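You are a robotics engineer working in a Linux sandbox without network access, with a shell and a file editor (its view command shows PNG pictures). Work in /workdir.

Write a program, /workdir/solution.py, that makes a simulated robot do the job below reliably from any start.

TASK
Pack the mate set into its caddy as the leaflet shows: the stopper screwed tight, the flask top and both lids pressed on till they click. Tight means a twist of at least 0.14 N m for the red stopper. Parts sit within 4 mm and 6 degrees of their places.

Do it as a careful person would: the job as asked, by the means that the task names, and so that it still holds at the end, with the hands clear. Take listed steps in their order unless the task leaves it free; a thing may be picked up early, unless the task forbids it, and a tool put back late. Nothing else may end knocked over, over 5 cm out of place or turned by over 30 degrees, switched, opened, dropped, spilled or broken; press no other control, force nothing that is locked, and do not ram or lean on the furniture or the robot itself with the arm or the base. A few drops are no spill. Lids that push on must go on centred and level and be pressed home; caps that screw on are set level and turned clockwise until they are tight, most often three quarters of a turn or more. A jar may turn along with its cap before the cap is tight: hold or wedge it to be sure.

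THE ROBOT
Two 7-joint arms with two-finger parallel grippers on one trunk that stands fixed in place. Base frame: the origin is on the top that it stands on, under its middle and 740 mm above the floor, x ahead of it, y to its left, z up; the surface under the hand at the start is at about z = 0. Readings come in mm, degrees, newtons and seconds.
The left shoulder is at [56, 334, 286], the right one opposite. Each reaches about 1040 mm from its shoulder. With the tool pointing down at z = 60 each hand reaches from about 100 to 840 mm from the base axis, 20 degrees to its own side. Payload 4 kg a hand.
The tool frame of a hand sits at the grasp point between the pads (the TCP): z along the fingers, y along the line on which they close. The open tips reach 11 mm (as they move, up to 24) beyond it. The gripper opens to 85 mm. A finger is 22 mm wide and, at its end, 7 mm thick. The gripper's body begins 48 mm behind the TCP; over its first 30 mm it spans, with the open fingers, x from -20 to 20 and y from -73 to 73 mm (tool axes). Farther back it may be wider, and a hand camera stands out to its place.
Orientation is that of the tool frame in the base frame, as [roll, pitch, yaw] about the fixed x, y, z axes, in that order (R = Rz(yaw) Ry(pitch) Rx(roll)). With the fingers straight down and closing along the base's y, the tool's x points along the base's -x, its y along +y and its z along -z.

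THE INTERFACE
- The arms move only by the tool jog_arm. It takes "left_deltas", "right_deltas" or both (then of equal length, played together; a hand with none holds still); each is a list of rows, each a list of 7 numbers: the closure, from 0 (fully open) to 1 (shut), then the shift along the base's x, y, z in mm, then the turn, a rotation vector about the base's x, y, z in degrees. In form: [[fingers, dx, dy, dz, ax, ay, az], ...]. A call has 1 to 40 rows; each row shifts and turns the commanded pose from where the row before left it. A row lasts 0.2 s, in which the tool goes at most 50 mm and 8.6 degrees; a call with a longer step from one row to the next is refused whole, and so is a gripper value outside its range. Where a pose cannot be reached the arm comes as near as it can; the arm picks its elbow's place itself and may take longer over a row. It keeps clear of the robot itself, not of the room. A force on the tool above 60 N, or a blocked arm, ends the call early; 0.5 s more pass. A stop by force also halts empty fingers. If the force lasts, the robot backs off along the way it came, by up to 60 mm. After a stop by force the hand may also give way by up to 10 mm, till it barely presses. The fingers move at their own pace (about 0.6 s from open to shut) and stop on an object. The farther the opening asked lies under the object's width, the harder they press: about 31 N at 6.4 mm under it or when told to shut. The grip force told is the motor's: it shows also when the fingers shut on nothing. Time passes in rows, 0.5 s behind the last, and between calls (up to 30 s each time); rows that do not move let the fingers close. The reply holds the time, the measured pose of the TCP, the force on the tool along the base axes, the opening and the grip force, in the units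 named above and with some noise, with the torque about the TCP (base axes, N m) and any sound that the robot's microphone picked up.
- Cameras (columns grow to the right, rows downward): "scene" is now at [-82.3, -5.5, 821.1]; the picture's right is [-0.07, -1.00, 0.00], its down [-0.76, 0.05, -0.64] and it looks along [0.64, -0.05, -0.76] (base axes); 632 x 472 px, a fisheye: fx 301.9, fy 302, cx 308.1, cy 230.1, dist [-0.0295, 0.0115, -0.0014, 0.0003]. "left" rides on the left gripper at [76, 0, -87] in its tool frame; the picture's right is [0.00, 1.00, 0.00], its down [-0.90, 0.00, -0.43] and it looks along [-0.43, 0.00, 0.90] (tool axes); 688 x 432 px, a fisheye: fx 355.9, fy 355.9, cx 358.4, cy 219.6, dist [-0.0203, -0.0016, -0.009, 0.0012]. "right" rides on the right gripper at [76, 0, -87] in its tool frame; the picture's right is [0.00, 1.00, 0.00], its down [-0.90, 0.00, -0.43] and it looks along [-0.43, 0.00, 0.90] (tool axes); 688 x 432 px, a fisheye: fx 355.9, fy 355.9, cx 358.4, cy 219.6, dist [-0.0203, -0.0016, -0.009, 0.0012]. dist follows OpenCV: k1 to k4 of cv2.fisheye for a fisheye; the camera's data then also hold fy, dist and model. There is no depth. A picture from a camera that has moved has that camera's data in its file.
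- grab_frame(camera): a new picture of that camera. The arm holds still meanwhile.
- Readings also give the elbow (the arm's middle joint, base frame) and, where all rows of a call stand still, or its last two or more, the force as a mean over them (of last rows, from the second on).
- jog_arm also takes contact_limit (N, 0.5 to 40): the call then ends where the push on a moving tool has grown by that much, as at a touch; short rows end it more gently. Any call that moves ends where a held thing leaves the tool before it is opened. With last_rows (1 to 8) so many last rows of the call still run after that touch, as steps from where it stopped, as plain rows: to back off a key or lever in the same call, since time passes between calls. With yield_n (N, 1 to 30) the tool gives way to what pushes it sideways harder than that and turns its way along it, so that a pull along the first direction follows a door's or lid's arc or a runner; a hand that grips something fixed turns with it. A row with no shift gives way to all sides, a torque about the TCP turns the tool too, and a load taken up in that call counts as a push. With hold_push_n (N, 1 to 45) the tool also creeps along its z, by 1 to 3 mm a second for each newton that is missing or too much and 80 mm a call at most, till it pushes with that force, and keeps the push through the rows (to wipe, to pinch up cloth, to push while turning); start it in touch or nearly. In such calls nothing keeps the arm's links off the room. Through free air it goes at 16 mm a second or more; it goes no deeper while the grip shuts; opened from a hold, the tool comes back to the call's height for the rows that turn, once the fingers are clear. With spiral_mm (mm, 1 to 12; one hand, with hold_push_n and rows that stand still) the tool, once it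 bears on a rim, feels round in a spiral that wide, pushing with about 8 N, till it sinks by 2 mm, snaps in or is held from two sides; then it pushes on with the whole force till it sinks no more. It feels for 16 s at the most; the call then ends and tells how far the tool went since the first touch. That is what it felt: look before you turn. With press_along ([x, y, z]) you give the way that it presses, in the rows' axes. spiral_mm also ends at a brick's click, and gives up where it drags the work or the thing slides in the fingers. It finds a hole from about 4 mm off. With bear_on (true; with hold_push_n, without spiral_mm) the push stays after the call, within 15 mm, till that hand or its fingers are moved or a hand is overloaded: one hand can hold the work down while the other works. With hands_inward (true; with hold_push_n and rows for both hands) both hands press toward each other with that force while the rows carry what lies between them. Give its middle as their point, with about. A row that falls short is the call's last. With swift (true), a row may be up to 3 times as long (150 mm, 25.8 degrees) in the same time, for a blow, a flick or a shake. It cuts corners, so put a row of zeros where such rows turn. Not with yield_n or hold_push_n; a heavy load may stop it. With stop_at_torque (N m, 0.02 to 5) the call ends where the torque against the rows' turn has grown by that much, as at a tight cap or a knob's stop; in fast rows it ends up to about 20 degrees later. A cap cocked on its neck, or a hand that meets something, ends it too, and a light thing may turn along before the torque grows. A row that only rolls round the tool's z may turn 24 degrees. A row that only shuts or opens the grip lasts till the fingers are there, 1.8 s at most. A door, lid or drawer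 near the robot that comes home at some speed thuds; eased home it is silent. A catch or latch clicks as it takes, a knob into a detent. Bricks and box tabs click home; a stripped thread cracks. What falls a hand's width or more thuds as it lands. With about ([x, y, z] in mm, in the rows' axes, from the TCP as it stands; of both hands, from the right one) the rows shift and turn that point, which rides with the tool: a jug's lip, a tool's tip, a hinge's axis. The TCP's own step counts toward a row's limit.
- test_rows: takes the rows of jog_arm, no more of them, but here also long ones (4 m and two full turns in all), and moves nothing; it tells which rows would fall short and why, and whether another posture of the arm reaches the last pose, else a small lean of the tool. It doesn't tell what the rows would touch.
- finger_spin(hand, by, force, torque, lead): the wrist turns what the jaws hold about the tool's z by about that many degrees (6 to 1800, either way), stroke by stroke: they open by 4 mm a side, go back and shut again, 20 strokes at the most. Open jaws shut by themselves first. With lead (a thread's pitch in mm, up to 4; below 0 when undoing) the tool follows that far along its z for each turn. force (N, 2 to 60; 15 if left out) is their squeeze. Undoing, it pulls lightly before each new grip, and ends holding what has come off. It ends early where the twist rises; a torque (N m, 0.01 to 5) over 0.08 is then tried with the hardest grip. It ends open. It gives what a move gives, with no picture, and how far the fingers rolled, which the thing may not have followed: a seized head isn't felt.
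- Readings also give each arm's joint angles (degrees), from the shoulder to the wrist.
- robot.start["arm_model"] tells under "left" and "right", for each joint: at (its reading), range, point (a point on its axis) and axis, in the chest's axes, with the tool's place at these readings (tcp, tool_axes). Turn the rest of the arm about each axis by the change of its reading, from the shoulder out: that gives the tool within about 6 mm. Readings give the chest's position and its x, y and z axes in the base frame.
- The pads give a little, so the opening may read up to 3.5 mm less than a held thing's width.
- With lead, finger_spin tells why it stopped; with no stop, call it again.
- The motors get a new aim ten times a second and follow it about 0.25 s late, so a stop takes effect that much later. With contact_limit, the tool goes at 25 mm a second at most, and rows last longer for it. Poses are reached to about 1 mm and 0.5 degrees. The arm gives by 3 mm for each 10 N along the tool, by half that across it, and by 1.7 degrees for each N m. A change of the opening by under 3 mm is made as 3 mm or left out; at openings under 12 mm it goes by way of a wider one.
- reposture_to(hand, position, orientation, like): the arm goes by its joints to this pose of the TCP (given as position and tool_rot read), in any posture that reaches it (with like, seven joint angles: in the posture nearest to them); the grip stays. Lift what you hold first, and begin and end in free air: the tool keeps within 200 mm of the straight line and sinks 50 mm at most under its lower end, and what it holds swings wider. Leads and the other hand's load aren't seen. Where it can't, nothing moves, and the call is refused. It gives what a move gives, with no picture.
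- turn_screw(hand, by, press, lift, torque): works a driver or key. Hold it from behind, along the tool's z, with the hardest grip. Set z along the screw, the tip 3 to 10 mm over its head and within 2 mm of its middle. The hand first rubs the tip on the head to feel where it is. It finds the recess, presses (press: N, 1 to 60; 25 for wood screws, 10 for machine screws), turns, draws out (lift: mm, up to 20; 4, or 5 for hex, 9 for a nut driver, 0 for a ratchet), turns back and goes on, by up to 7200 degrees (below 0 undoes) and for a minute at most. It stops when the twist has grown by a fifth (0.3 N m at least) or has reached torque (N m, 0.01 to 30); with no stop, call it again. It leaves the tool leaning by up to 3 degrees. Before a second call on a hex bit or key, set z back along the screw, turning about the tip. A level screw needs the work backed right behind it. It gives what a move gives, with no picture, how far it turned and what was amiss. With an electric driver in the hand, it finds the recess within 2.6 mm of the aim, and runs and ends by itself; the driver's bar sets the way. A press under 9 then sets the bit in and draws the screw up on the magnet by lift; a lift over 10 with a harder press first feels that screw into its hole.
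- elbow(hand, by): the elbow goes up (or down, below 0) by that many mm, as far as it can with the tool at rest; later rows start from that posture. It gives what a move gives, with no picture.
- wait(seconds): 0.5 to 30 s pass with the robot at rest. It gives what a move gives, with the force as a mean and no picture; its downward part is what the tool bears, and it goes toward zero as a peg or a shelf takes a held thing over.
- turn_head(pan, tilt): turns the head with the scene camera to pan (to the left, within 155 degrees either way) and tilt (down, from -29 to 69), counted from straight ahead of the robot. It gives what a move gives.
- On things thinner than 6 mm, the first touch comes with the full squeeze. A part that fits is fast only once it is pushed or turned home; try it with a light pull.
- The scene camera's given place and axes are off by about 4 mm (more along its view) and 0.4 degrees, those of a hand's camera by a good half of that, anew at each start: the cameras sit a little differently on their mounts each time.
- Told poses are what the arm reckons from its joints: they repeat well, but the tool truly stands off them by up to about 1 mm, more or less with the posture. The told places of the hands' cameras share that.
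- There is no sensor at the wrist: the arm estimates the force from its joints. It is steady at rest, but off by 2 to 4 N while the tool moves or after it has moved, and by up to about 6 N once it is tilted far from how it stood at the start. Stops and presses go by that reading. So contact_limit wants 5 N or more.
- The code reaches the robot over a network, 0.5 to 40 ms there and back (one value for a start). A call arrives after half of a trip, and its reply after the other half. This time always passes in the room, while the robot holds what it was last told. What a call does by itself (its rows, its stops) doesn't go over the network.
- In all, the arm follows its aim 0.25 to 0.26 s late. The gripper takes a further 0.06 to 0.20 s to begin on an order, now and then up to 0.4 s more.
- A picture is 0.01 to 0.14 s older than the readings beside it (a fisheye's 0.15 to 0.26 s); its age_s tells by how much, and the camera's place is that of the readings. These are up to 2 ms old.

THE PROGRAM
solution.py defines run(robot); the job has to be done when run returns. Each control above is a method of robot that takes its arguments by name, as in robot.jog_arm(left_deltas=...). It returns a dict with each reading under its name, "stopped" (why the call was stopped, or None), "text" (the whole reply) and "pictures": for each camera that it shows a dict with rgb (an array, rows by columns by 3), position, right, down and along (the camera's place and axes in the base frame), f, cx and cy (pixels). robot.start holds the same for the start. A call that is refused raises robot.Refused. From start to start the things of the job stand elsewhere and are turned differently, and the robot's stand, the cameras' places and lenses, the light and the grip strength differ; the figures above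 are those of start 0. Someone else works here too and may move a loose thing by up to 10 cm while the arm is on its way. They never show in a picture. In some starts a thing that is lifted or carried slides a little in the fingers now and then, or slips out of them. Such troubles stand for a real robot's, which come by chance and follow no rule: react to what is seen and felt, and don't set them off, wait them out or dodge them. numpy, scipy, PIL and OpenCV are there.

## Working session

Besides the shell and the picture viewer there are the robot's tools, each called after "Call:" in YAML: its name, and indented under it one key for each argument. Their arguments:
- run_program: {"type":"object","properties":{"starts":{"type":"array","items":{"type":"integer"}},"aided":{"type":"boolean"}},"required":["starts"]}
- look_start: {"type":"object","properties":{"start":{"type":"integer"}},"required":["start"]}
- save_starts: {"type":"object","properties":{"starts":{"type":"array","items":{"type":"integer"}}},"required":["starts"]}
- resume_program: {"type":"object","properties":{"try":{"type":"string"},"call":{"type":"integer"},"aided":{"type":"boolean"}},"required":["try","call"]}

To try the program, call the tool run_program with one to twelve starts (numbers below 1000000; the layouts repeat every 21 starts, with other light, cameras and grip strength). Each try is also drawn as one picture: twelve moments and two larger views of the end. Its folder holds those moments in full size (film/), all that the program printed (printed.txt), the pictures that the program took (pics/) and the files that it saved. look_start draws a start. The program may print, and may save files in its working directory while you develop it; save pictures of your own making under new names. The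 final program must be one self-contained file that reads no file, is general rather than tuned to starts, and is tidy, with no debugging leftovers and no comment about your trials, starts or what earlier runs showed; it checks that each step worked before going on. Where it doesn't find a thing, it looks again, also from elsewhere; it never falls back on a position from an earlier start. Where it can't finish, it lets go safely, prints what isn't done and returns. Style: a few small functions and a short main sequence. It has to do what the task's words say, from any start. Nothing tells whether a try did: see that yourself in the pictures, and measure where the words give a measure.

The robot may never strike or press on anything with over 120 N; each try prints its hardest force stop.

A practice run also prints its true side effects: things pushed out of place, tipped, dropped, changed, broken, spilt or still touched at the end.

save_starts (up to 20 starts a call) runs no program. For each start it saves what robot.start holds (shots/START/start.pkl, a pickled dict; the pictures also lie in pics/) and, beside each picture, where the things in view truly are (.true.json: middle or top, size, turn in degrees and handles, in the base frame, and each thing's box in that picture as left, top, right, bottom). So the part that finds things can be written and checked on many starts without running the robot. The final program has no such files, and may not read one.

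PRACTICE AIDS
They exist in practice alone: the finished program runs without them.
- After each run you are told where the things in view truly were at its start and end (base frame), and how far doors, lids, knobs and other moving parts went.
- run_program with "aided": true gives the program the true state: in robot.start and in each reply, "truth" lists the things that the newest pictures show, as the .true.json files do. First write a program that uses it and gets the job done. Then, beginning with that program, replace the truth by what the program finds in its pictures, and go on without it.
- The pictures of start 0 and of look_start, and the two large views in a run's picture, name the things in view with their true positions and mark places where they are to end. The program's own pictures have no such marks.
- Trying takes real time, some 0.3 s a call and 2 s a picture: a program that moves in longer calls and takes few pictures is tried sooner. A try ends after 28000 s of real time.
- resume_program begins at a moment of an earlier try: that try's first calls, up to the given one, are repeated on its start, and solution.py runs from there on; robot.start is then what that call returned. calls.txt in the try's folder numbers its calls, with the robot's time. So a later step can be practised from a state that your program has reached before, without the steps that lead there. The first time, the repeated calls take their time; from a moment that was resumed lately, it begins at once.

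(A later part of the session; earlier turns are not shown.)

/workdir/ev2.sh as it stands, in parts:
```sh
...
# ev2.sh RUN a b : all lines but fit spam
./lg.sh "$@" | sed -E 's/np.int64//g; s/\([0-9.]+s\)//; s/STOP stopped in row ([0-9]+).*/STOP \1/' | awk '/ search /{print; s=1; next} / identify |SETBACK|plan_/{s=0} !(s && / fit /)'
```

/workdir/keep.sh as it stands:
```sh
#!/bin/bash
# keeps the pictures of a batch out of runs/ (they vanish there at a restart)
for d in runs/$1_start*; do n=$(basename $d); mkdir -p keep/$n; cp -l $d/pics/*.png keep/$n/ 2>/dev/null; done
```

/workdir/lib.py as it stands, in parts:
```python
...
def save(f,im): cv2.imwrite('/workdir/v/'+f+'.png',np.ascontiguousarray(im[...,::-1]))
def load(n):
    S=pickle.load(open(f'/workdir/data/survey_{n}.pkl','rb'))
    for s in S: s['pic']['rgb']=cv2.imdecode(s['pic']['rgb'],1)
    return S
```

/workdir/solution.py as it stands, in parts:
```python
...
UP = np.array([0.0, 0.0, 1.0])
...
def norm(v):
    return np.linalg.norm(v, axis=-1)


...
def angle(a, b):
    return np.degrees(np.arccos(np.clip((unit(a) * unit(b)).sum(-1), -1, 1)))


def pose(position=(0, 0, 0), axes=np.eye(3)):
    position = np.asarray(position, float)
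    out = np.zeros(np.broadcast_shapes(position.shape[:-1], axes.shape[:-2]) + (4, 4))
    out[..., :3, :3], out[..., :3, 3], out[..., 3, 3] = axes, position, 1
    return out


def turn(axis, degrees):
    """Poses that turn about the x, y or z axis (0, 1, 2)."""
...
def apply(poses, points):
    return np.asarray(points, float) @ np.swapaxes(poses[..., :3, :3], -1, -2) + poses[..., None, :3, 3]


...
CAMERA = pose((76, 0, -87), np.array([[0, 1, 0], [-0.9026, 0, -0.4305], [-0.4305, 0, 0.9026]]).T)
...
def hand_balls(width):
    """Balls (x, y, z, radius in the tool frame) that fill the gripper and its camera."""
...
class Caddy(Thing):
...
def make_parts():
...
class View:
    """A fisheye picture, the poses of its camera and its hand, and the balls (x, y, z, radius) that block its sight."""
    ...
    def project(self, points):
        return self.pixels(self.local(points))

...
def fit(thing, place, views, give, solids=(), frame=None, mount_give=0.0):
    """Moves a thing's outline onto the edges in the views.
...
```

Call:
run_program:
  starts: [20,176,177,178,179,180,181,182,183,184,185,186]
  aided: false

```text
start 20: the program ran to its end; ended at 1266 s after 661 calls; force stops 0; side effects: none; picture: runs/044_start20/film.png
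truly, at the start (base frame, mm): mate caddy middle [424.0, -57.0, 23.0], turned 135.0 degrees; blue flask middle [545.0, -230.0, 91.0], turned 94.0 degrees; green yerba tin middle [423.0, 101.0, 50.0], turned 173.0 degrees; white sugar tin middle [97.0, 180.0, 51.0], turned -59.0 degrees; small gourd middle [754.0, -320.0, 43.0], turned 110.0 degrees; metal straw middle [175.0, 85.0, 92.0], turned 138.0 degrees; straw brush middle [134.0, 126.0, 83.0], turned 138.0 degrees; red stopper middle [586.0, -402.0, 17.0], turned 104.0 degrees; flask top middle [772.0, -180.0, 31.0], turned -59.0 degrees; green tin lid middle [236.0, 205.0, 22.0], turned 89.0 degrees; white tin lid middle [219.0, 22.0, 20.0], turned 93.0 degrees; flask board middle [651.0, -255.0, 4.0], turned 135.0 degrees; mate set leaflet middle [261.0, -250.0, 133.0], turned 136.0 degrees; tin board middle [210.0, 168.0, 19.0], turned 138.0 degrees; sky-blue t-shirt middle [748.0, -558.0, 32.0], its own corners (two of the hem, then the upper outer ends) [[688.0, -505.0, 1.0], [746.0, -550.0, 1.0], [713.0, -662.0, 1.0], [763.0, -465.0, 1.0]], the middle of its top edge [791.0, -633.0, 5.0], 20% lying open
truly, at the end (base frame, mm): mate caddy middle [424.0, -57.0, 23.0], turned 135.0 degrees; blue flask middle [495.0, -139.0, 95.0], turned 104.0 degrees; green yerba tin middle [440.0, -90.0, 62.0], turned -96.0 degrees; white sugar tin middle [391.0, -46.0, 55.0], turned -38.0 degrees; small gourd middle [347.0, 11.0, 51.0], turned -100.0 degrees; metal straw middle [452.0, -32.0, 96.0], turned 106.0 degrees; straw brush middle [408.0, 12.0, 87.0], turned 109.0 degrees; flask top middle [495.0, -139.0, 179.0], turned -12.0 degrees; green tin lid middle [440.0, -90.0, 116.0], turned 36.0 degrees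; white tin lid middle [391.0, -46.0, 101.0], turned 124.0 degrees
Setback: the green tin has slid in the fingers
Setback: the green lid isn't where it was
Setback: the gourd slipped out of the fingers
Setback: the gourd doesn't seem to sit right
Setback: the brush doesn't seem to sit right
Setback: the brush doesn't seem to sit right
The mate set is packed.

start 176: the program ran to its end; ended at 896 s after 467 calls; force stops 0; side effects: none; picture: runs/044_start176/film.png
truly, at the start (base frame, mm): mate caddy middle [552.0, 258.0, 23.0], turned 178.0 degrees; blue flask middle [455.0, -23.0, 91.0], turned -108.0 degrees; green yerba tin middle [455.0, 531.0, 58.0], turned -108.0 degrees; white sugar tin middle [491.0, 775.0, 22.0], turned 3.0 degrees; small gourd middle [456.0, 73.0, 47.0], turned 3.0 degrees; metal straw middle [429.0, 582.0, 92.0], turned 90.0 degrees; straw brush middle [431.0, 639.0, 83.0], turned 90.0 degrees; red stopper middle [555.0, 86.0, 23.0], turned 0.0 degrees; flask top middle [541.0, -90.0, 35.0], turned -23.0 degrees; green tin lid middle [661.0, 723.0, 14.0], turned -168.0 degrees; white tin lid middle [602.0, 530.0, 22.0], turned -117.0 degrees; sky-blue t-shirt middle [384.0, -273.0, 32.0], its own corners (two of the hem, then the upper outer ends) [[380.0, -194.0, 1.0], [388.0, -266.0, 1.0], [286.0, -322.0, 1.0], [461.0, -218.0, 1.0]], the middle of its top edge [362.0, -357.0, 5.0], 20% lying open; tin board middle [514.0, 612.0, 19.0], turned 90.0 degrees; mate set leaflet middle [246.0, 383.0, 133.0], turned 87.0 degrees; flask board middle [547.0, 9.0, 4.0], turned 87.0 degrees
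truly, at the end (base frame, mm): mate caddy middle [552.0, 258.0, 23.0], turned 178.0 degrees; blue flask middle [661.0, 246.0, 95.0], turned -82.0 degrees; green yerba tin middle [589.0, 245.0, 62.0], turned 131.0 degrees; white sugar tin middle [522.0, 244.0, 55.0], turned 158.0 degrees; small gourd middle [450.0, 256.0, 51.0], turned 28.0 degrees; metal straw middle [556.0, 297.0, 96.0], turned 51.0 degrees; straw brush middle [495.0, 297.0, 87.0], turned 52.0 degrees; flask top middle [661.0, 246.0, 179.0], turned 14.0 degrees; green tin lid middle [589.0, 245.0, 116.0], turned 152.0 degrees; white tin lid middle [522.0, 244.0, 101.0], turned -153.0 degrees; mate set leaflet middle [246.0, 383.0, 133.0], turned 87.0 degrees
The mate set is packed.

start 177: the program ran to its end; ended at 966 s after 515 calls; force stops 0; side effects: none; picture: runs/044_start177/film.png
truly, at the start (base frame, mm): mate caddy middle [543.0, 200.0, 23.0], turned -152.0 degrees; blue flask middle [932.0, 230.0, 91.0], turned 142.0 degrees; green yerba tin middle [334.0, 140.0, 58.0], turned -115.0 degrees; white sugar tin middle [188.0, 279.0, 51.0], turned 94.0 degrees; small gourd middle [772.0, 203.0, 47.0], turned 89.0 degrees; metal straw middle [270.0, 95.0, 92.0], turned -180.0 degrees; straw brush middle [213.0, 98.0, 83.0], turned 180.0 degrees; red stopper middle [846.0, 265.0, 23.0], turned -60.0 degrees; flask top middle [752.0, 300.0, 31.0], turned -173.0 degrees; green tin lid middle [136.0, 102.0, 21.0], turned 74.0 degrees; white tin lid middle [309.0, 220.0, 22.0], turned 14.0 degrees; mate set leaflet middle [484.0, -104.0, 133.0], turned -168.0 degrees; tin board middle [240.0, 180.0, 19.0], turned -180.0 degrees
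truly, at the end (base frame, mm): mate caddy middle [543.0, 200.0, 23.0], turned -152.0 degrees; blue flask middle [643.0, 244.0, 95.0], turned 97.0 degrees; green yerba tin middle [581.0, 206.0, 62.0], turned 65.0 degrees; white sugar tin middle [524.0, 172.0, 55.0], turned -18.0 degrees; small gourd middle [455.0, 147.0, 51.0], turned 30.0 degrees; metal straw middle [526.0, 234.0, 96.0], turned -139.0 degrees; straw brush middle [473.0, 207.0, 87.0], turned -141.0 degrees; flask top middle [643.0, 244.0, 179.0], turned 170.0 degrees; green tin lid middle [581.0, 206.0, 116.0], turned -19.0 degrees; white tin lid middle [524.0, 172.0, 101.0], turned 14.0 degrees
Setback: the gourd slipped out of the fingers
Setback: the gourd doesn't seem to sit right
The mate set is packed.

start 178: the program ran to its end; ended at 1662 s after 793 calls; force stops 0; side effects: none; picture: runs/044_start178/film.png
truly, at the start (base frame, mm): mate caddy middle [606.0, 193.0, 23.0], turned -91.0 degrees; blue flask middle [922.0, -41.0, 29.0], turned -179.0 degrees; green yerba tin middle [417.0, 259.0, 50.0], turned -171.0 degrees; white sugar tin middle [145.0, 93.0, 51.0], turned 34.0 degrees; small gourd middle [749.0, 98.0, 47.0], turned -176.0 degrees; metal straw middle [265.0, 116.0, 92.0], turned -179.0 degrees; straw brush middle [207.0, 118.0, 83.0], turned -179.0 degrees; red stopper middle [869.0, 152.0, 23.0], turned 99.0 degrees; flask top middle [775.0, 318.0, 31.0], turned -92.0 degrees; green tin lid middle [139.0, 252.0, 22.0], turned 107.0 degrees; white tin lid middle [405.0, 82.0, 14.0], turned 44.0 degrees; mate set leaflet middle [458.0, -105.0, 133.0], turned 169.0 degrees; tin board middle [234.0, 201.0, 19.0], turned -179.0 degrees
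truly, at the end (base frame, mm): mate caddy middle [606.0, 193.0, 23.0], turned -91.0 degrees; blue flask middle [614.0, 299.0, 95.0], turned -153.0 degrees; green yerba tin middle [619.0, 229.0, 62.0], turned 12.0 degrees; white sugar tin middle [622.0, 163.0, 55.0], turned -4.0 degrees; small gourd middle [610.0, 90.0, 51.0], turned 3.0 degrees; metal straw middle [568.0, 195.0, 96.0], turned -150.0 degrees; straw brush middle [566.0, 135.0, 87.0], turned 116.0 degrees; flask top middle [614.0, 299.0, 179.0], turned -103.0 degrees; green tin lid middle [619.0, 229.0, 116.0], turned 158.0 degrees; white tin lid middle [622.0, 163.0, 101.0], turned 69.0 degrees
Setback: the green lid slipped out of the fingers
Setback: the gourd slipped out of the fingers
Setback: the gourd gets no nearer to its place
Setback: the brush doesn't seem to sit right
The mate set is packed.

start 179: the program ran to its end; ended at 1019 s after 511 calls; force stops 0; side effects: none; picture: runs/044_start179/film.png
truly, at the start (base frame, mm): mate caddy middle [548.0, 147.0, 23.0], turned -72.0 degrees; blue flask middle [204.0, -40.0, 91.0], turned 46.0 degrees; green yerba tin middle [677.0, 315.0, 58.0], turned -113.0 degrees; white sugar tin middle [799.0, 521.0, 22.0], turned 132.0 degrees; small gourd middle [317.0, 23.0, 47.0], turned -72.0 degrees; metal straw middle [654.0, 378.0, 92.0], turned 45.0 degrees; straw brush middle [696.0, 417.0, 83.0], turned 45.0 degrees; red stopper middle [425.0, -22.0, 17.0], turned -16.0 degrees; flask top middle [472.0, -117.0, 31.0], turned 102.0 degrees; green tin lid middle [793.0, 394.0, 22.0], turned -42.0 degrees; white tin lid middle [786.0, 246.0, 22.0], turned -150.0 degrees; mate set leaflet middle [336.0, 327.0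, 133.0], turned 44.0 degrees; flask board middle [311.0, -85.0, 4.0], turned 45.0 degrees; tin board middle [735.0, 339.0, 19.0], turned 45.0 degrees
truly, at the end (base frame, mm): mate caddy middle [548.0, 147.0, 23.0], turned -72.0 degrees; blue flask middle [524.0, 253.0, 95.0], turned 112.0 degrees; green yerba tin middle [549.0, 185.0, 62.0], turned -118.0 degrees; white sugar tin middle [572.0, 123.0, 55.0], turned 167.0 degrees; small gourd middle [584.0, 52.0, 51.0], turned -27.0 degrees; metal straw middle [511.0, 138.0, 96.0], turned 19.0 degrees; straw brush middle [530.0, 80.0, 87.0], turned 11.0 degrees; flask top middle [524.0, 253.0, 179.0], turned 140.0 degrees; green tin lid middle [549.0, 185.0, 116.0], turned 5.0 degrees; white tin lid middle [572.0, 123.0, 101.0], turned -163.0 degrees; mate set leaflet middle [336.0, 327.0, 133.0], turned 44.0 degrees
The mate set is packed.

start 180: the program ran to its end; ended at 952 s after 509 calls; force stops 0; side effects: none; picture: runs/044_start180/film.png
truly, at the start (base frame, mm): mate caddy middle [503.0, 98.0, 23.0], turned -71.0 degrees; blue flask middle [624.0, -242.0, 91.0], turned -50.0 degrees; green yerba tin middle [275.0, 197.0, 58.0], turned -50.0 degrees; white sugar tin middle [296.0, 339.0, 51.0], turned -60.0 degrees; small gourd middle [531.0, -212.0, 47.0], turned 130.0 degrees; metal straw middle [187.0, 159.0, 92.0], turned 135.0 degrees; straw brush middle [149.0, 201.0, 83.0], turned 135.0 degrees; red stopper middle [631.0, -21.0, 18.0], turned -148.0 degrees; flask top middle [727.0, -87.0, 35.0], turned 84.0 degrees; green tin lid middle [369.0, 260.0, 20.0], turned -75.0 degrees; white tin lid middle [211.0, 82.0, 19.0], turned 61.0 degrees; mate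 set leaflet middle [262.0, -194.0, 133.0], turned 131.0 degrees; flask board middle [671.0, -185.0, 4.0], turned 138.0 degrees; tin board middle [226.0, 240.0, 19.0], turned 135.0 degrees
truly, at the end (base frame, mm): mate caddy middle [503.0, 98.0, 23.0], turned -71.0 degrees; blue flask middle [475.0, 203.0, 95.0], turned -2.0 degrees; green yerba tin middle [503.0, 137.0, 62.0], turned -125.0 degrees; white sugar tin middle [528.0, 75.0, 55.0], turned -92.0 degrees; small gourd middle [540.0, 2.0, 51.0], turned 149.0 degrees; metal straw middle [466.0, 88.0, 96.0], turned 101.0 degrees; straw brush middle [484.0, 28.0, 87.0], turned 110.0 degrees; flask top middle [475.0, 203.0, 179.0], turned 118.0 degrees; green tin lid middle [503.0, 137.0, 116.0], turned 15.0 degrees; white tin lid middle [528.0, 75.0, 101.0], turned -1.0 degrees
Setback: the brush doesn't seem to sit right
The mate set is packed.

start 181: the program ran to its end; ended at 892 s after 472 calls; force stops 0; side effects: none; picture: runs/044_start181/film.png
truly, at the start (base frame, mm): mate caddy middle [563.0, 74.0, 23.0], turned -46.0 degrees; blue flask middle [253.0, -96.0, 91.0], turned -178.0 degrees; green yerba tin middle [597.0, 341.0, 58.0], turned 136.0 degrees; white sugar tin middle [757.0, 322.0, 51.0], turned -109.0 degrees; small gourd middle [293.0, 62.0, 47.0], turned 21.0 degrees; metal straw middle [654.0, 379.0, 92.0], turned 45.0 degrees; straw brush middle [696.0, 417.0, 83.0], turned 45.0 degrees; red stopper middle [351.0, -59.0, 23.0], turned -63.0 degrees; flask top middle [411.0, -148.0, 35.0], turned -122.0 degrees; green tin lid middle [855.0, 355.0, 22.0], turned 6.0 degrees; white tin lid middle [747.0, 205.0, 22.0], turned 14.0 degrees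; mate set leaflet middle [413.0, 416.0, 133.0], turned 51.0 degrees; flask board middle [311.0, -85.0, 4.0], turned 45.0 degrees; tin board middle [735.0, 340.0, 19.0], turned 45.0 degrees
truly, at the end (base frame, mm): mate caddy middle [563.0, 74.0, 23.0], turned -46.0 degrees; blue flask middle [492.0, 157.0, 95.0], turned -134.0 degrees; green yerba tin middle [547.0, 108.0, 62.0], turned -29.0 degrees; white sugar tin middle [596.0, 63.0, 55.0], turned -109.0 degrees; small gourd middle [638.0, 5.0, 51.0], turned 37.0 degrees; metal straw middle [535.0, 50.0, 96.0], turned 12.0 degrees; straw brush middle [576.0, 9.0, 87.0], turned 32.0 degrees; flask top middle [492.0, 157.0, 179.0], turned -93.0 degrees; green tin lid middle [547.0, 108.0, 116.0], turned 119.0 degrees; white tin lid middle [596.0, 63.0, 101.0], turned 1.0 degrees; mate set leaflet middle [413.0, 416.0, 133.0], turned 51.0 degrees
The mate set is packed.

start 182: the program ran to its end; ended at 1071 s after 568 calls; force stops 0; side effects: none; picture: runs/044_start182/film.png
truly, at the start (base frame, mm): mate caddy middle [534.0, 291.0, 23.0], turned 180.0 degrees; blue flask middle [399.0, -94.0, 91.0], turned 0.0 degrees; green yerba tin middle [436.0, 432.0, 50.0], turned -56.0 degrees; white sugar tin middle [428.0, 698.0, 51.0], turned -176.0 degrees; small gourd middle [447.0, 90.0, 47.0], turned 29.0 degrees; metal straw middle [445.0, 580.0, 92.0], turned 90.0 degrees; straw brush middle [448.0, 637.0, 83.0], turned 90.0 degrees; red stopper middle [601.0, -50.0, 23.0], turned -153.0 degrees; flask top middle [497.0, -65.0, 35.0], turned 27.0 degrees; green tin lid middle [626.0, 718.0, 20.0], turned 148.0 degrees; white tin lid middle [583.0, 515.0, 22.0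], turned 33.0 degrees; tin board middle [530.0, 610.0, 19.0], turned 90.0 degrees; mate set leaflet middle [253.0, 354.0, 133.0], turned 90.0 degrees; flask board middle [495.0, 8.0, 4.0], turned 95.0 degrees; sky-blue t-shirt middle [384.0, -273.0, 32.0], its own corners (two of the hem, then the upper outer ends) [[380.0, -194.0, 1.0], [388.0, -266.0, 1.0], [286.0, -322.0, 1.0], [461.0, -218.0, 1.0]], the middle of its top edge [362.0, -357.0, 5.0], 20% lying open
truly, at the end (base frame, mm): mate caddy middle [535.0, 291.0, 23.0], turned 180.0 degrees; blue flask middle [644.0, 281.0, 95.0], turned 46.0 degrees; green yerba tin middle [572.0, 278.0, 62.0], turned 42.0 degrees; white sugar tin middle [506.0, 274.0, 55.0], turned 140.0 degrees; small gourd middle [434.0, 286.0, 51.0], turned 97.0 degrees; metal straw middle [536.0, 329.0, 96.0], turned 58.0 degrees; straw brush middle [475.0, 330.0, 87.0], turned 38.0 degrees; flask top middle [644.0, 281.0, 179.0], turned 57.0 degrees; green tin lid middle [572.0, 278.0, 116.0], turned 91.0 degrees; white tin lid middle [506.0, 274.0, 101.0], turned 6.0 degrees; mate set leaflet middle [253.0, 354.0, 133.0], turned 90.0 degrees
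Setback: the gourd slipped out of the fingers
Setback: the brush doesn't seem to sit right
The mate set is packed.

start 183: the program ran to its end; ended at 1113 s after 571 calls; force stops 0; side effects: none; picture: runs/044_start183/film.png
truly, at the start (base frame, mm): mate caddy middle [444.0, -36.0, 23.0], turned -157.0 degrees; blue flask middle [212.0, -320.0, 29.0], turned 86.0 degrees; green yerba tin middle [434.0, 296.0, 58.0], turned 128.0 degrees; white sugar tin middle [602.0, 274.0, 22.0], turned -91.0 degrees; small gourd middle [396.0, -346.0, 47.0], turned -111.0 degrees; metal straw middle [331.0, 297.0, 92.0], turned 92.0 degrees; straw brush middle [332.0, 354.0, 83.0], turned 92.0 degrees; red stopper middle [281.0, -214.0, 17.0], turned 105.0 degrees; flask top middle [557.0, -386.0, 31.0], turned 130.0 degrees; green tin lid middle [557.0, 415.0, 18.0], turned 103.0 degrees; white tin lid middle [515.0, 274.0, 22.0], turned -4.0 degrees; tin board middle [415.0, 330.0, 19.0], turned 92.0 degrees; flask board middle [426.0, -297.0, 4.0], turned 88.0 degrees; mate set leaflet middle [163.0, -12.0, 133.0], turned 90.0 degrees
truly, at the end (base frame, mm): mate caddy middle [444.0, -36.0, 23.0], turned -157.0 degrees; blue flask middle [546.0, -1.0, 95.0], turned -114.0 degrees; green yerba tin middle [483.0, -33.0, 62.0], turned -124.0 degrees; white sugar tin middle [423.0, -63.0, 55.0], turned -171.0 degrees; small gourd middle [352.0, -83.0, 51.0], turned -66.0 degrees; metal straw middle [430.0, -1.0, 96.0], turned 65.0 degrees; straw brush middle [378.0, -26.0, 87.0], turned 15.0 degrees; flask top middle [546.0, -1.0, 179.0], turned 176.0 degrees; green tin lid middle [483.0, -33.0, 116.0], turned 84.0 degrees; white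 tin lid middle [423.0, -63.0, 101.0], turned -41.0 degrees; sky-blue t-shirt middle [284.0, -573.0, 32.0], its own corners (two of the hem, then the upper outer ends) [[280.0, -494.0, 1.0], [288.0, -566.0, 1.0], [186.0, -622.0, 1.0], [361.0, -518.0, 1.0]], the middle of its top edge [262.0, -657.0, 5.0], 20% lying open
Setback: the brush doesn't seem to sit right
The mate set is packed.

start 184: the program ran to its end; ended at 862 s after 462 calls; force stops 0; side effects: none; picture: runs/044_start184/film.png
truly, at the start (base frame, mm): mate caddy middle [496.0, 80.0, 23.0], turned -41.0 degrees; blue flask middle [194.0, -95.0, 91.0], turned 151.0 degrees; green yerba tin middle [643.0, 241.0, 50.0], turned -81.0 degrees; white sugar tin middle [722.0, 504.0, 43.0], turned 78.0 degrees; small gourd middle [359.0, -50.0, 47.0], turned 6.0 degrees; metal straw middle [675.0, 384.0, 92.0], turned 41.0 degrees; straw brush middle [720.0, 419.0, 83.0], turned 40.0 degrees; red stopper middle [418.0, -127.0, 23.0], turned -171.0 degrees; flask top middle [238.0, 18.0, 33.0], turned 49.0 degrees; green tin lid middle [817.0, 313.0, 22.0], turned 19.0 degrees; white tin lid middle [737.0, 205.0, 22.0], turned 106.0 degrees; mate set leaflet middle [402.0, 402.0, 133.0], turned 47.0 degrees; flask board middle [318.0, -107.0, 4.0], turned 63.0 degrees; tin board middle [753.0, 339.0, 19.0], turned 41.0 degrees
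truly, at the end (base frame, mm): mate caddy middle [496.0, 80.0, 23.0], turned -41.0 degrees; blue flask middle [420.0, 157.0, 95.0], turned -162.0 degrees; green yerba tin middle [477.0, 112.0, 62.0], turned -69.0 degrees; white sugar tin middle [530.0, 72.0, 55.0], turned 14.0 degrees; small gourd middle [577.0, 17.0, 51.0], turned 64.0 degrees; metal straw middle [470.0, 52.0, 96.0], turned -4.0 degrees; straw brush middle [515.0, 15.0, 87.0], turned 6.0 degrees; flask top middle [420.0, 157.0, 179.0], turned 119.0 degrees; green tin lid middle [477.0, 112.0, 116.0], turned -136.0 degrees; white tin lid middle [530.0, 72.0, 101.0], turned 81.0 degrees; mate set leaflet middle [402.0, 402.0, 133.0], turned 47.0 degrees
The mate set is packed.

start 185: the program ran to its end; ended at 1049 s after 545 calls; force stops 0; side effects: none; picture: runs/044_start185/film.png
truly, at the start (base frame, mm): mate caddy middle [495.0, 185.0, 23.0], turned -106.0 degrees; blue flask middle [920.0, 143.0, 91.0], turned -80.0 degrees; green yerba tin middle [315.0, 160.0, 58.0], turned -159.0 degrees; white sugar tin middle [341.0, 47.0, 43.0], turned -57.0 degrees; small gourd middle [758.0, 198.0, 47.0], turned 6.0 degrees; metal straw middle [258.0, 108.0, 92.0], turned 174.0 degrees; straw brush middle [201.0, 117.0, 83.0], turned 173.0 degrees; red stopper middle [778.0, 284.0, 23.0], turned 140.0 degrees; flask top middle [948.0, 52.0, 31.0], turned 106.0 degrees; green tin lid middle [137.0, 140.0, 22.0], turned -27.0 degrees; white tin lid middle [296.0, 270.0, 22.0], turned 174.0 degrees; mate set leaflet middle [540.0, -99.0, 133.0], turned -180.0 degrees; tin board middle [237.0, 196.0, 19.0], turned 174.0 degrees
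truly, at the end (base frame, mm): mate caddy middle [495.0, 185.0, 23.0], turned -106.0 degrees; blue flask middle [533.0, 285.0, 95.0], turned -138.0 degrees; green yerba tin middle [517.0, 216.0, 62.0], turned 66.0 degrees; white sugar tin middle [502.0, 152.0, 55.0], turned -42.0 degrees; small gourd middle [473.0, 85.0, 51.0], turned -5.0 degrees; metal straw middle [459.0, 197.0, 96.0], turned -158.0 degrees; straw brush middle [443.0, 139.0, 87.0], turned -169.0 degrees; flask top middle [533.0, 285.0, 179.0], turned 172.0 degrees; green tin lid middle [517.0, 216.0, 116.0], turned 13.0 degrees; white tin lid middle [502.0, 152.0, 101.0], turned 160.0 degrees
Setback: the brush doesn't seem to sit right
The mate set is packed.

start 186: the program ran to its end; ended at 1064 s after 570 calls; force stops 0; side effects: none; picture: runs/044_start186/film.png
truly, at the start (base frame, mm): mate caddy middle [572.0, 124.0, 23.0], turned 49.0 degrees; blue flask middle [316.0, 32.0, 91.0], turned -110.0 degrees; green yerba tin middle [614.0, 335.0, 58.0], turned -46.0 degrees; white sugar tin middle [792.0, 392.0, 51.0], turned 102.0 degrees; small gourd middle [428.0, -61.0, 47.0], turned 116.0 degrees; metal straw middle [654.0, 379.0, 92.0], turned 45.0 degrees; straw brush middle [696.0, 417.0, 83.0], turned 45.0 degrees; red stopper middle [410.0, -203.0, 18.0], turned -141.0 degrees; flask top middle [333.0, -102.0, 35.0], turned -57.0 degrees; green tin lid middle [882.0, 352.0, 20.0], turned 22.0 degrees; white tin lid middle [778.0, 257.0, 22.0], turned 48.0 degrees; mate set leaflet middle [405.0, 385.0, 133.0], turned 52.0 degrees; flask board middle [317.0, -71.0, 4.0], turned 39.0 degrees; tin board middle [735.0, 340.0, 19.0], turned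 45.0 degrees
truly, at the end (base frame, mm): mate caddy middle [572.0, 124.0, 23.0], turned 49.0 degrees; blue flask middle [496.0, 47.0, 95.0], turned -130.0 degrees; green yerba tin middle [539.0, 104.0, 62.0], turned 110.0 degrees; white sugar tin middle [580.0, 158.0, 55.0], turned 155.0 degrees; small gourd middle [634.0, 205.0, 51.0], turned 150.0 degrees; metal straw middle [599.0, 96.0, 96.0], turned 7.0 degrees; straw brush middle [640.0, 142.0, 87.0], turned 19.0 degrees; flask top middle [496.0, 47.0, 179.0], turned -32.0 degrees; green tin lid middle [539.0, 104.0, 116.0], turned -61.0 degrees; white tin lid middle [580.0, 158.0, 101.0], turned 36.0 degrees; mate set leaflet middle [405.0, 385.0, 133.0], turned 52.0 degrees
Setback: the green lid isn't where it was
Setback: the brush doesn't seem to sit right
Setback: the brush doesn't seem to sit right
The mate set is packed.
```

```bash
cd /workdir && ./keep.sh 044 >/dev/null 2>&1; [ -d old/src_044 ] || cp -r src old/src_044; cp -n solution.py old/solution_044.py; cmp solution.py runs/044_start20/solution.py && echo "solution.py is the file that was run"; ls runs/044_start20; head -5 runs/044_start20/calls.txt | cut -c1-250; grep -n -i "spin" runs/044_start20/calls.txt | cut -c1-300; grep -c -i "snap\|click" runs/044_start*/calls.txt
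python3 - <<'EOF'
import numpy as np
P=[(-108,8),(-36,12),(30,16),(102,6),(-2,-38),(58,-38)]
E={20:((424,-57,135),[(495,-139),(440,-90),(391,-46),(347,11),(452,-32),(408,12)]),
176:((552,258,178),[(661,246),(589,245),(522,244),(450,256),(556,297),(495,297)]),
177:((543,200,-152),[(643,244),(581,206),(524,172),(455,147),(526,234),(473,207)]),
178:((606,193,-91),[(614,299),(619,229),(622,163),(610,90),(568,195),(566,135)]),
179:((548,147,-72),[(524,253),(549,185),(572,123),(584,52),(511,138),(530,80)]),
180:((503,98,-71),[(475,203),(503,137),(528,75),(540,2),(466,88),(484,28)]),
181:((563,74,-46),[(492,157),(547,108),(596,63),(638,5),(535,50),(576,9)]),
182:((535,291,180),[(644,281),(572,278),(506,274),(434,286),(536,329),(475,330)]),
183:((444,-36,-157),[(546,-1),(483,-33),(423,-63),(352,-83),(430,-1),(378,-26)]),
184:((496,80,-41),[(420,157),(477,112),(530,72),(577,17),(470,52),(515,15)]),
185:((495,185,-106),[(533,285),(517,216),(502,152),(473,85),(459,197),(443,139)]),
186:((572,124,49),[(496,47),(539,104),(580,158),(634,205),(599,96),(640,142)])}
print("start flask green white gourd straw brush (mm off its pocket)")
for s,((x,y,a),pts) in E.items():
    a=np.radians(a); R=np.array([[np.cos(a),-np.sin(a)],[np.sin(a),np.cos(a)]])
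    print(s,*np.linalg.norm((np.array(pts)-(x,y))@R-P,axis=1).round(1))
EOF
```

```text
solution.py is the file that was run
calls.txt
film
film.png
pics
printed.txt
solution.py
1 1.2 s jog_arm
2 2.1 s jog_arm
3 5.5 s reposture_to
4 8.0 s reposture_to
5 10.3 s reposture_to
170:170 381.2 s finger_spin
171:171 403.6 s finger_spin
runs/044_start176/calls.txt:0
runs/044_start177/calls.txt:0
runs/044_start178/calls.txt:0
runs/044_start179/calls.txt:0
runs/044_start180/calls.txt:0
runs/044_start181/calls.txt:0
runs/044_start182/calls.txt:0
runs/044_start183/calls.txt:0
runs/044_start184/calls.txt:0
runs/044_start185/calls.txt:0
runs/044_start186/calls.txt:0
runs/044_start20/calls.txt:0
start flask green white gourd straw brush (mm off its pocket)
20 0.3 1.4 1.2 0.6 0.5 2.2
176 1.4 1.5 1.1 0.5 1.3 1.1
177 1.0 0.7 0.2 0.8 1.0 1.2
178 2.6 0.4 0.6 0.9 0.7 1.2
179 1.9 0.7 0.6 1.2 0.9 0.2
180 0.5 1.1 0.2 2.4 0.6 3.4
181 1.7 0.4 0.8 0.3 1.2 3.1
182 2.2 1.4 1.4 1.4 1.0 2.2
183 0.6 1.2 0.7 1.7 1.3 3.2
184 0.3 0.7 0.9 0.6 0.8 1.7
185 1.7 0.6 0.3 0.5 0.4 0.9
186 1.2 0.8 0.9 0.4 1.6 1.5
```

```bash
cd /workdir && for r in 043_start164 043_start165; do echo "== $r"; grep -n -B14 "SETBACK the gourd slipped" runs/$r/log.txt | grep -v -E " (wait|grab_f)" | sed -E 's/ +/ /g; s/np.int64//g' | cut -c1-200; done; echo; grep -h "SETBACK.*slipped out" runs/0{25,31,33,41,43}_start*/log.txt | sed -E 's/.*SETBACK//' | sort | uniq -c | sort -rn; ls -d runs/0{25,31,33,41,43}_start* | wc -l
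```

```text
== 043_start164
520- 378 777.3 plan_move gourd left (12, 0) h83 cost 2.9 (0.3s)
521- 379 780.7 jog_ar move>pick>reach_for>fingers l p[754.3 203.9 156.6] F[ 0.3 -0.7 0.6] w71.4
522- 380 782.1 repost reach_for>go>travel>hop l p[749.1 182. 162.5] F[-0.1 0.8 0.7] w71.4 q[ 17 63 1 30 11 85 -73]
525- 382 783.1 fit gourd v3 share 0.72 [757.9 197.4 46.2] T1 err[-0.1 -0.6 -0.8] t0 (0.2s)
526- 383 784.5 jog_ar move>pick>reach_for>slide l p[751.6 187.7 139.1] F[-0.3 0.8 -1.2] w71.4
527- 384 787.2 jog_ar move>pick>reach_for>slide l p[758. 195. 89.8] F[-2. 0.4 2.4] w71.4
528- 385 788.7 jog_ar move>pick>reach_for>fingers l p[758.1 195.1 90.4] F[-1.8 0.1 2.2] w52.3
529- 386 790.5 jog_ar pack>move>pick>slide l p[757.5 195.5 140.1] F[-0.1 0.6 -1.6] w52.3
532- 388 791.5 measure_grip gourd share 0.82 grip [-14.5 0.7 79.6] was [-15.1 0. 81.8] tilted 0.8 [759. 197.4 98.2] T1 err[-0. -0.6 1.2] t0 (0.7s)
533- 389 794.2 repost carry>go>travel>hop l p[653.2 119.7 190.5] F[-0.7 0.4 0.8] w0.0 q[ 25 50 2 51 10 79 -96] STOP stopped (left hand): the held thing left the tool; the commanded pose is now the mea
534: 389 794.2 SETBACK the gourd slipped out of the fingers
--
598- 443 911.6 search gourd v2 [0.6, 0.48, 0.36, 0.35] [ 546.1 -258. 31.6] T99 err[-0.9 0. 0.6] t98 (0.4s)
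599- 443 911.6 identify gourd [ 547.3 -258. 30.8] T98 err[ 0.3 -0. -0.2] t98 share 0.72 like 0.62 (2.0s)
600- 443 911.6 plan_move gourd left (50, 180) h80 cost 4.9 (1.4s)
601- 444 916.4 jog_ar move>pick>reach_for>fingers l p[ 474.8 -265.7 104.5] F[-1.2 1. 0. ] w71.4
602- 445 919.9 repost reach_for>go>travel>hop l p[ 466.9 -273.1 97.7] F[-1.8 -0.2 -1. ] w71.4 q[ 75 66 0 56 57 64 -46]
603- 446 923.3 repost reach_for>go>travel>hop l p[ 450.3 -276.1 86.4] F[-1.7 -1.1 -0.4] w71.4 q[ 77 70 3 47 50 71 -100]
606- 448 924.3 fit gourd v3 share 0.62 [ 547.4 -258. 30.8] T99 err[ 0.4 0. -0.2] t98 (0.2s)
607- 449 925.7 jog_ar move>pick>reach_for>slide l p[ 469.3 -272.5 70.1] F[-1.8 -0.9 -0.7] w71.4
608- 450 928.3 jog_ar move>pick>reach_for>slide l p[ 504.9 -263.7 36.8] F[-2. 0.8 1.3] w71.4
609- 451 929.9 jog_ar move>pick>reach_for>fingers l p[ 504.8 -263.8 37.2] F[-1.6 0.8 1. ] w52.3
610- 452 931.2 jog_ar pack>move>pick>slide l p[ 505.4 -264. 86.5] F[0.2 0.4 0.4] w18.7 STOP stopped in row 6 (left hand): the held thing left the tool; the commanded pose is now the measured one
611: 452 931.2 SETBACK the gourd slipped out of the fingers
== 043_start165
572- 427 869.9 plan_move gourd left (0, 0) h83 cost 2.5 (0.3s)
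573- 428 873.7 jog_ar move>pick>reach_for>fingers l p[425. -66.9 156.2] F[-2.5 0.1 0.1] w71.3
574- 429 874.6 repost reach_for>go>travel>hop l p[428.3 -61.8 165.6] F[-0.5 -3.2 -0.4] w71.3 q[45 38 -2 80 2 62 25]
577- 431 875.6 fit gourd v3 share 0.75 [428.6 -62.1 46.3] T0 err[ 0.6 -1.1 -0.7] t0 (0.2s)
578- 432 877.1 jog_ar move>pick>reach_for>slide l p[427. -61.9 140.3] F[-0.2 -1.8 0.4] w71.3
579- 433 879.8 jog_ar move>pick>reach_for>slide l p[428.4 -62.1 89.5] F[-2.4 -1.5 1.8] w71.3
580- 434 881.4 jog_ar move>pick>reach_for>fingers l p[429.2 -62.9 92.2] F[-1.8 -1.8 4.2] w51.5
581- 435 883.1 jog_ar pack>move>pick>slide l p[428.6 -62.4 140. ] F[-1.4 -0.5 -0.9] w51.5
584- 437 884.1 measure_grip gourd share 0.84 grip [-0.9 0.2 84.2] was [-1.3 0. 84.9] tilted 0.6 [428.4 -61.8 94.5] T1 err[ 0.4 -0.8 -0.5] t0 (0.8s)
585- 438 887.4 repost carry>go>travel>hop l p[464.9 -62.6 215.7] F[-1.1 -0.7 3.7] w0.0 q[44 38 0 69 1 72 23] STOP stopped (left hand): the held thing left the tool; the commanded pose is now the measu
586: 438 887.4 SETBACK the gourd slipped out of the fingers

      5  the gourd slipped out of the fingers
      5  the flask slipped out of the fingers
      4  the green tin slipped out of the fingers
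      4  the green lid slipped out of the fingers
      3  the white lid slipped out of the fingers
      2  the white tin slipped out of the fingers
      1  the brush slipped out of the fingers
60
```

View /workdir/runs/044_start20/film.png

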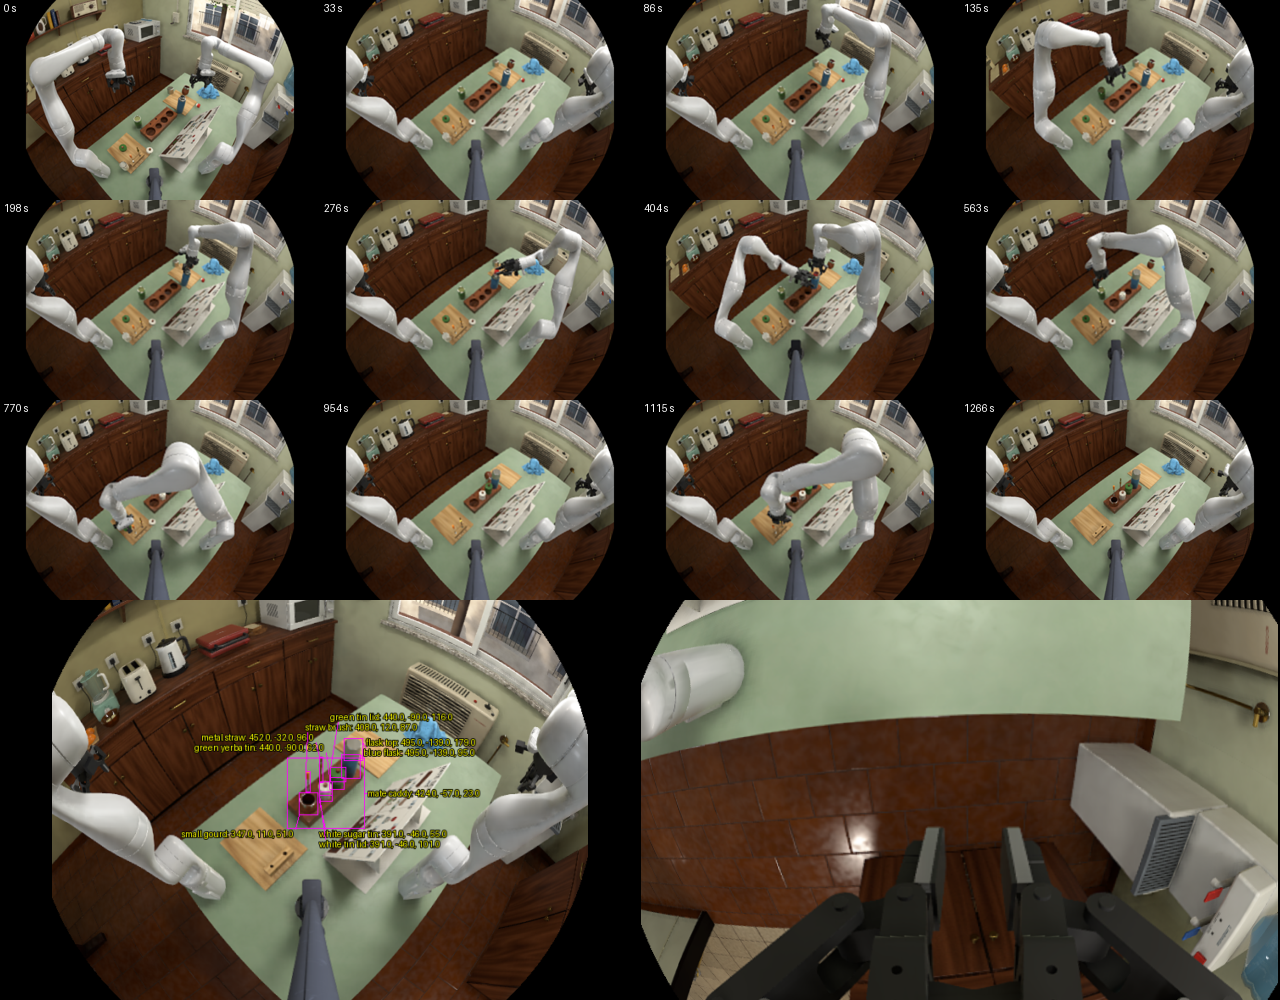

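View /workdir/runs/044_start178/film.png

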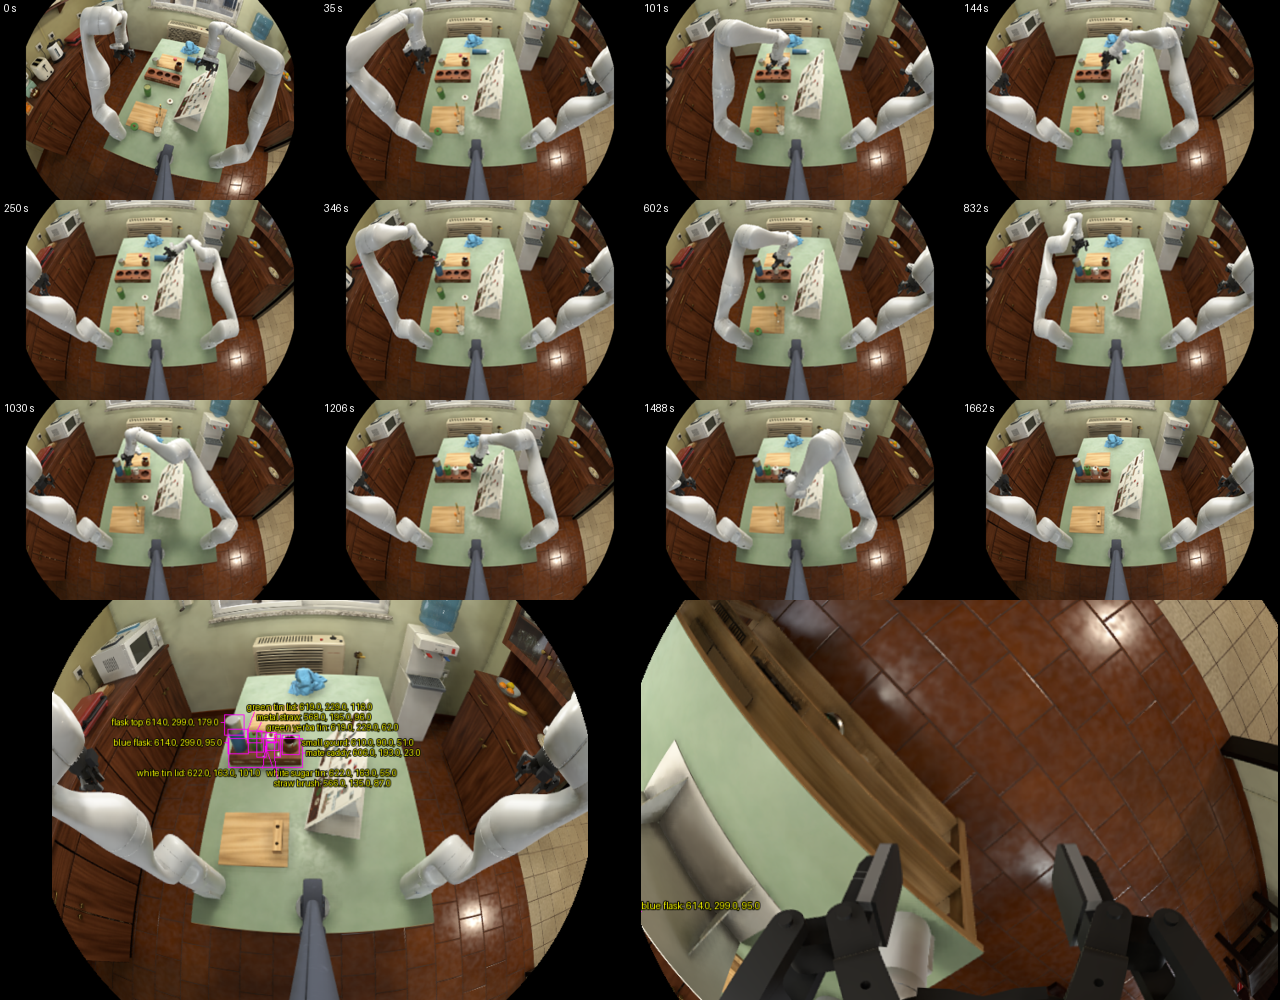

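```bash
cd /workdir && for s in 180 181 183; do echo == $s; ls runs/044_start$s/pics | tail -6; tail -8 runs/044_start$s/calls.txt | tr '\n' ';'; echo; done; f=$(ls runs/044_start180/pics/*.json | tail -1); echo $f; head -c 700 $f; echo; grep -l "didn't click\|didn't get tight" runs/044_start*/printed.txt | wc -l
```

```text
== 180
548_left.json
548_left.png
551_left.json
551_left.png
557_left.json
557_left.png
502 938.8 s jog_arm;503 941.8 s jog_arm;504 943.2 s jog_arm;505 945.1 s jog_arm;506 946.1 s wait;507 946.1 s grab_frame;508 949.6 s reposture_to;509 952.5 s reposture_to;
== 181
508_left.json
508_left.png
511_left.json
511_left.png
517_left.json
517_left.png
465 877.5 s jog_arm;466 880.5 s jog_arm;467 881.9 s jog_arm;468 883.8 s jog_arm;469 884.9 s wait;470 884.9 s grab_frame;471 889.1 s reposture_to;472 891.8 s reposture_to;
== 183
609_right.json
609_right.png
612_right.json
612_right.png
618_right.json
618_right.png
564 1099.1 s jog_arm;565 1102.0 s jog_arm;566 1103.3 s jog_arm;567 1105.3 s jog_arm;568 1106.3 s wait;569 1106.3 s grab_frame;570 1110.0 s reposture_to;571 1112.9 s reposture_to;
runs/044_start180/pics/557_left.json
{"position": [559.5, 15.1, 308.7], "right": [-0.2077, -0.9782, 0.0022], "down": [-0.8845, 0.1887, 0.4268], "along": [-0.4179, 0.0866, -0.9044], "f": 355.9, "cx": 358.4, "cy": 219.6, "fy": 355.9, "dist": [-0.0203, -0.0016, -0.009, 0.0012], "model": "fisheye", "age_s": 0.204}
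0
```

```bash
cd /workdir && cat > t_endbrush.py <<'EOF'
import json, glob, runpy, numpy as np
from PIL import Image
S = runpy.run_path("solution.py"); globals().update({k: v for k, v in S.items() if not k.startswith("__")})
crops = []
for s, (x, y, a) in {180: (503, 98, -71), 181: (563, 74, -46), 183: (444, -36, -157)}.items():
    f = sorted(glob.glob(f"runs/044_start{s}/pics/*.json"), key=lambda f: int(f.split("/")[-1].split("_")[0]))[-1]
    p = json.load(open(f)); p["rgb"] = np.array(Image.open(f[:-4] + "png").convert("RGB"))
    axes = Rotation.from_matrix(np.c_[p["right"], p["down"], p["along"]]).as_matrix()
    cam = pose(p["position"], axes); tool = cam @ np.linalg.inv(CAMERA); hb = hand_balls(24)
    v = View(p, cam, np.c_[apply(tool, hb[:, :3]), hb[:, 3]], tool)
    c = Caddy(); c.place = pose((x, y, 0)) @ turn(2, a); parts = {q.name: q for q in make_parts()}
    for n, q in parts.items():
        if n in Caddy.POCKETS: q.place = c.place @ pose((*Caddy.POCKETS[n][:2], 12))
    solids = [o for q in parts.values() if q.place is not None for o in q.solids()]
    c.place, cs, _ = fit(c, c.place, [v], (4, 4, 2, 0.3, 0.3, 1.5), solids)
    b = parts["brush"]; seat = c.place @ pose((58, -38, 12))
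    others = c.solids() + [o for q in parts.values() if q.place is not None and q is not b for o in q.solids()]
    fits = [fit(b, seat @ l, [v], (1, 1, 0.5, 3, 3, 0), others) for l in [np.eye(4), *turn(2, np.arange(0, 360, 45)) @ turn(1, 3)]]
    pl, sh, _ = max(fits, key=lambda r: r[1]); off = np.linalg.inv(seat) @ pl
    print(s, f"caddy share {cs:.2f} brush share {sh:.2f} lean {angle(off[:3,2], UP):.1f} middle off {norm(apply(off, [UP*75])[0][:2]):.1f} mm")
    u, w = v.project(apply(seat, [UP * 90]))[0].astype(int)
    crops.append(Image.fromarray(p["rgb"]).crop((u - 110, w - 130, u + 110, w + 130)).resize((440, 520)))
out = Image.new("RGB", (1320, 520)); [out.paste(c, (440 * i, 0)) for i, c in enumerate(crops)]; out.save("v/endbrush.png")
EOF
python3 t_endbrush.py; cmp solution.py runs/044_start180/solution.py && echo "solution.py unchanged"
```

```text
180 caddy share 0.99 brush share 0.87 lean 2.7 middle off 3.2 mm
181 caddy share 0.92 brush share 0.90 lean 2.3 middle off 2.9 mm
183 caddy share 0.93 brush share 0.86 lean 2.7 middle off 2.7 mm
solution.py unchanged
```

View /workdir/v/endbrush.png

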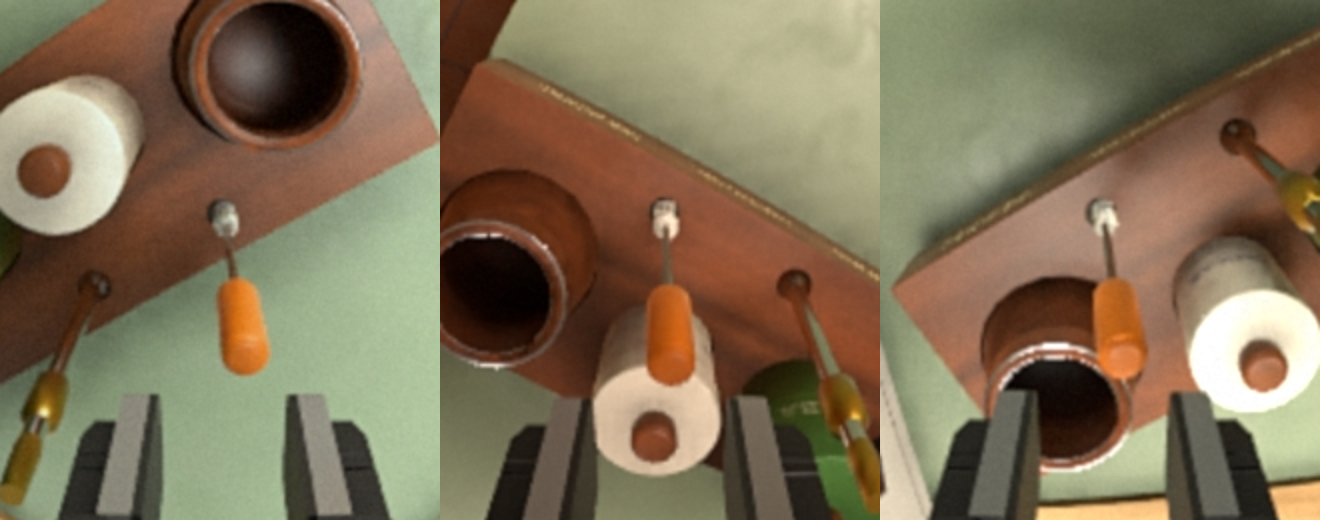

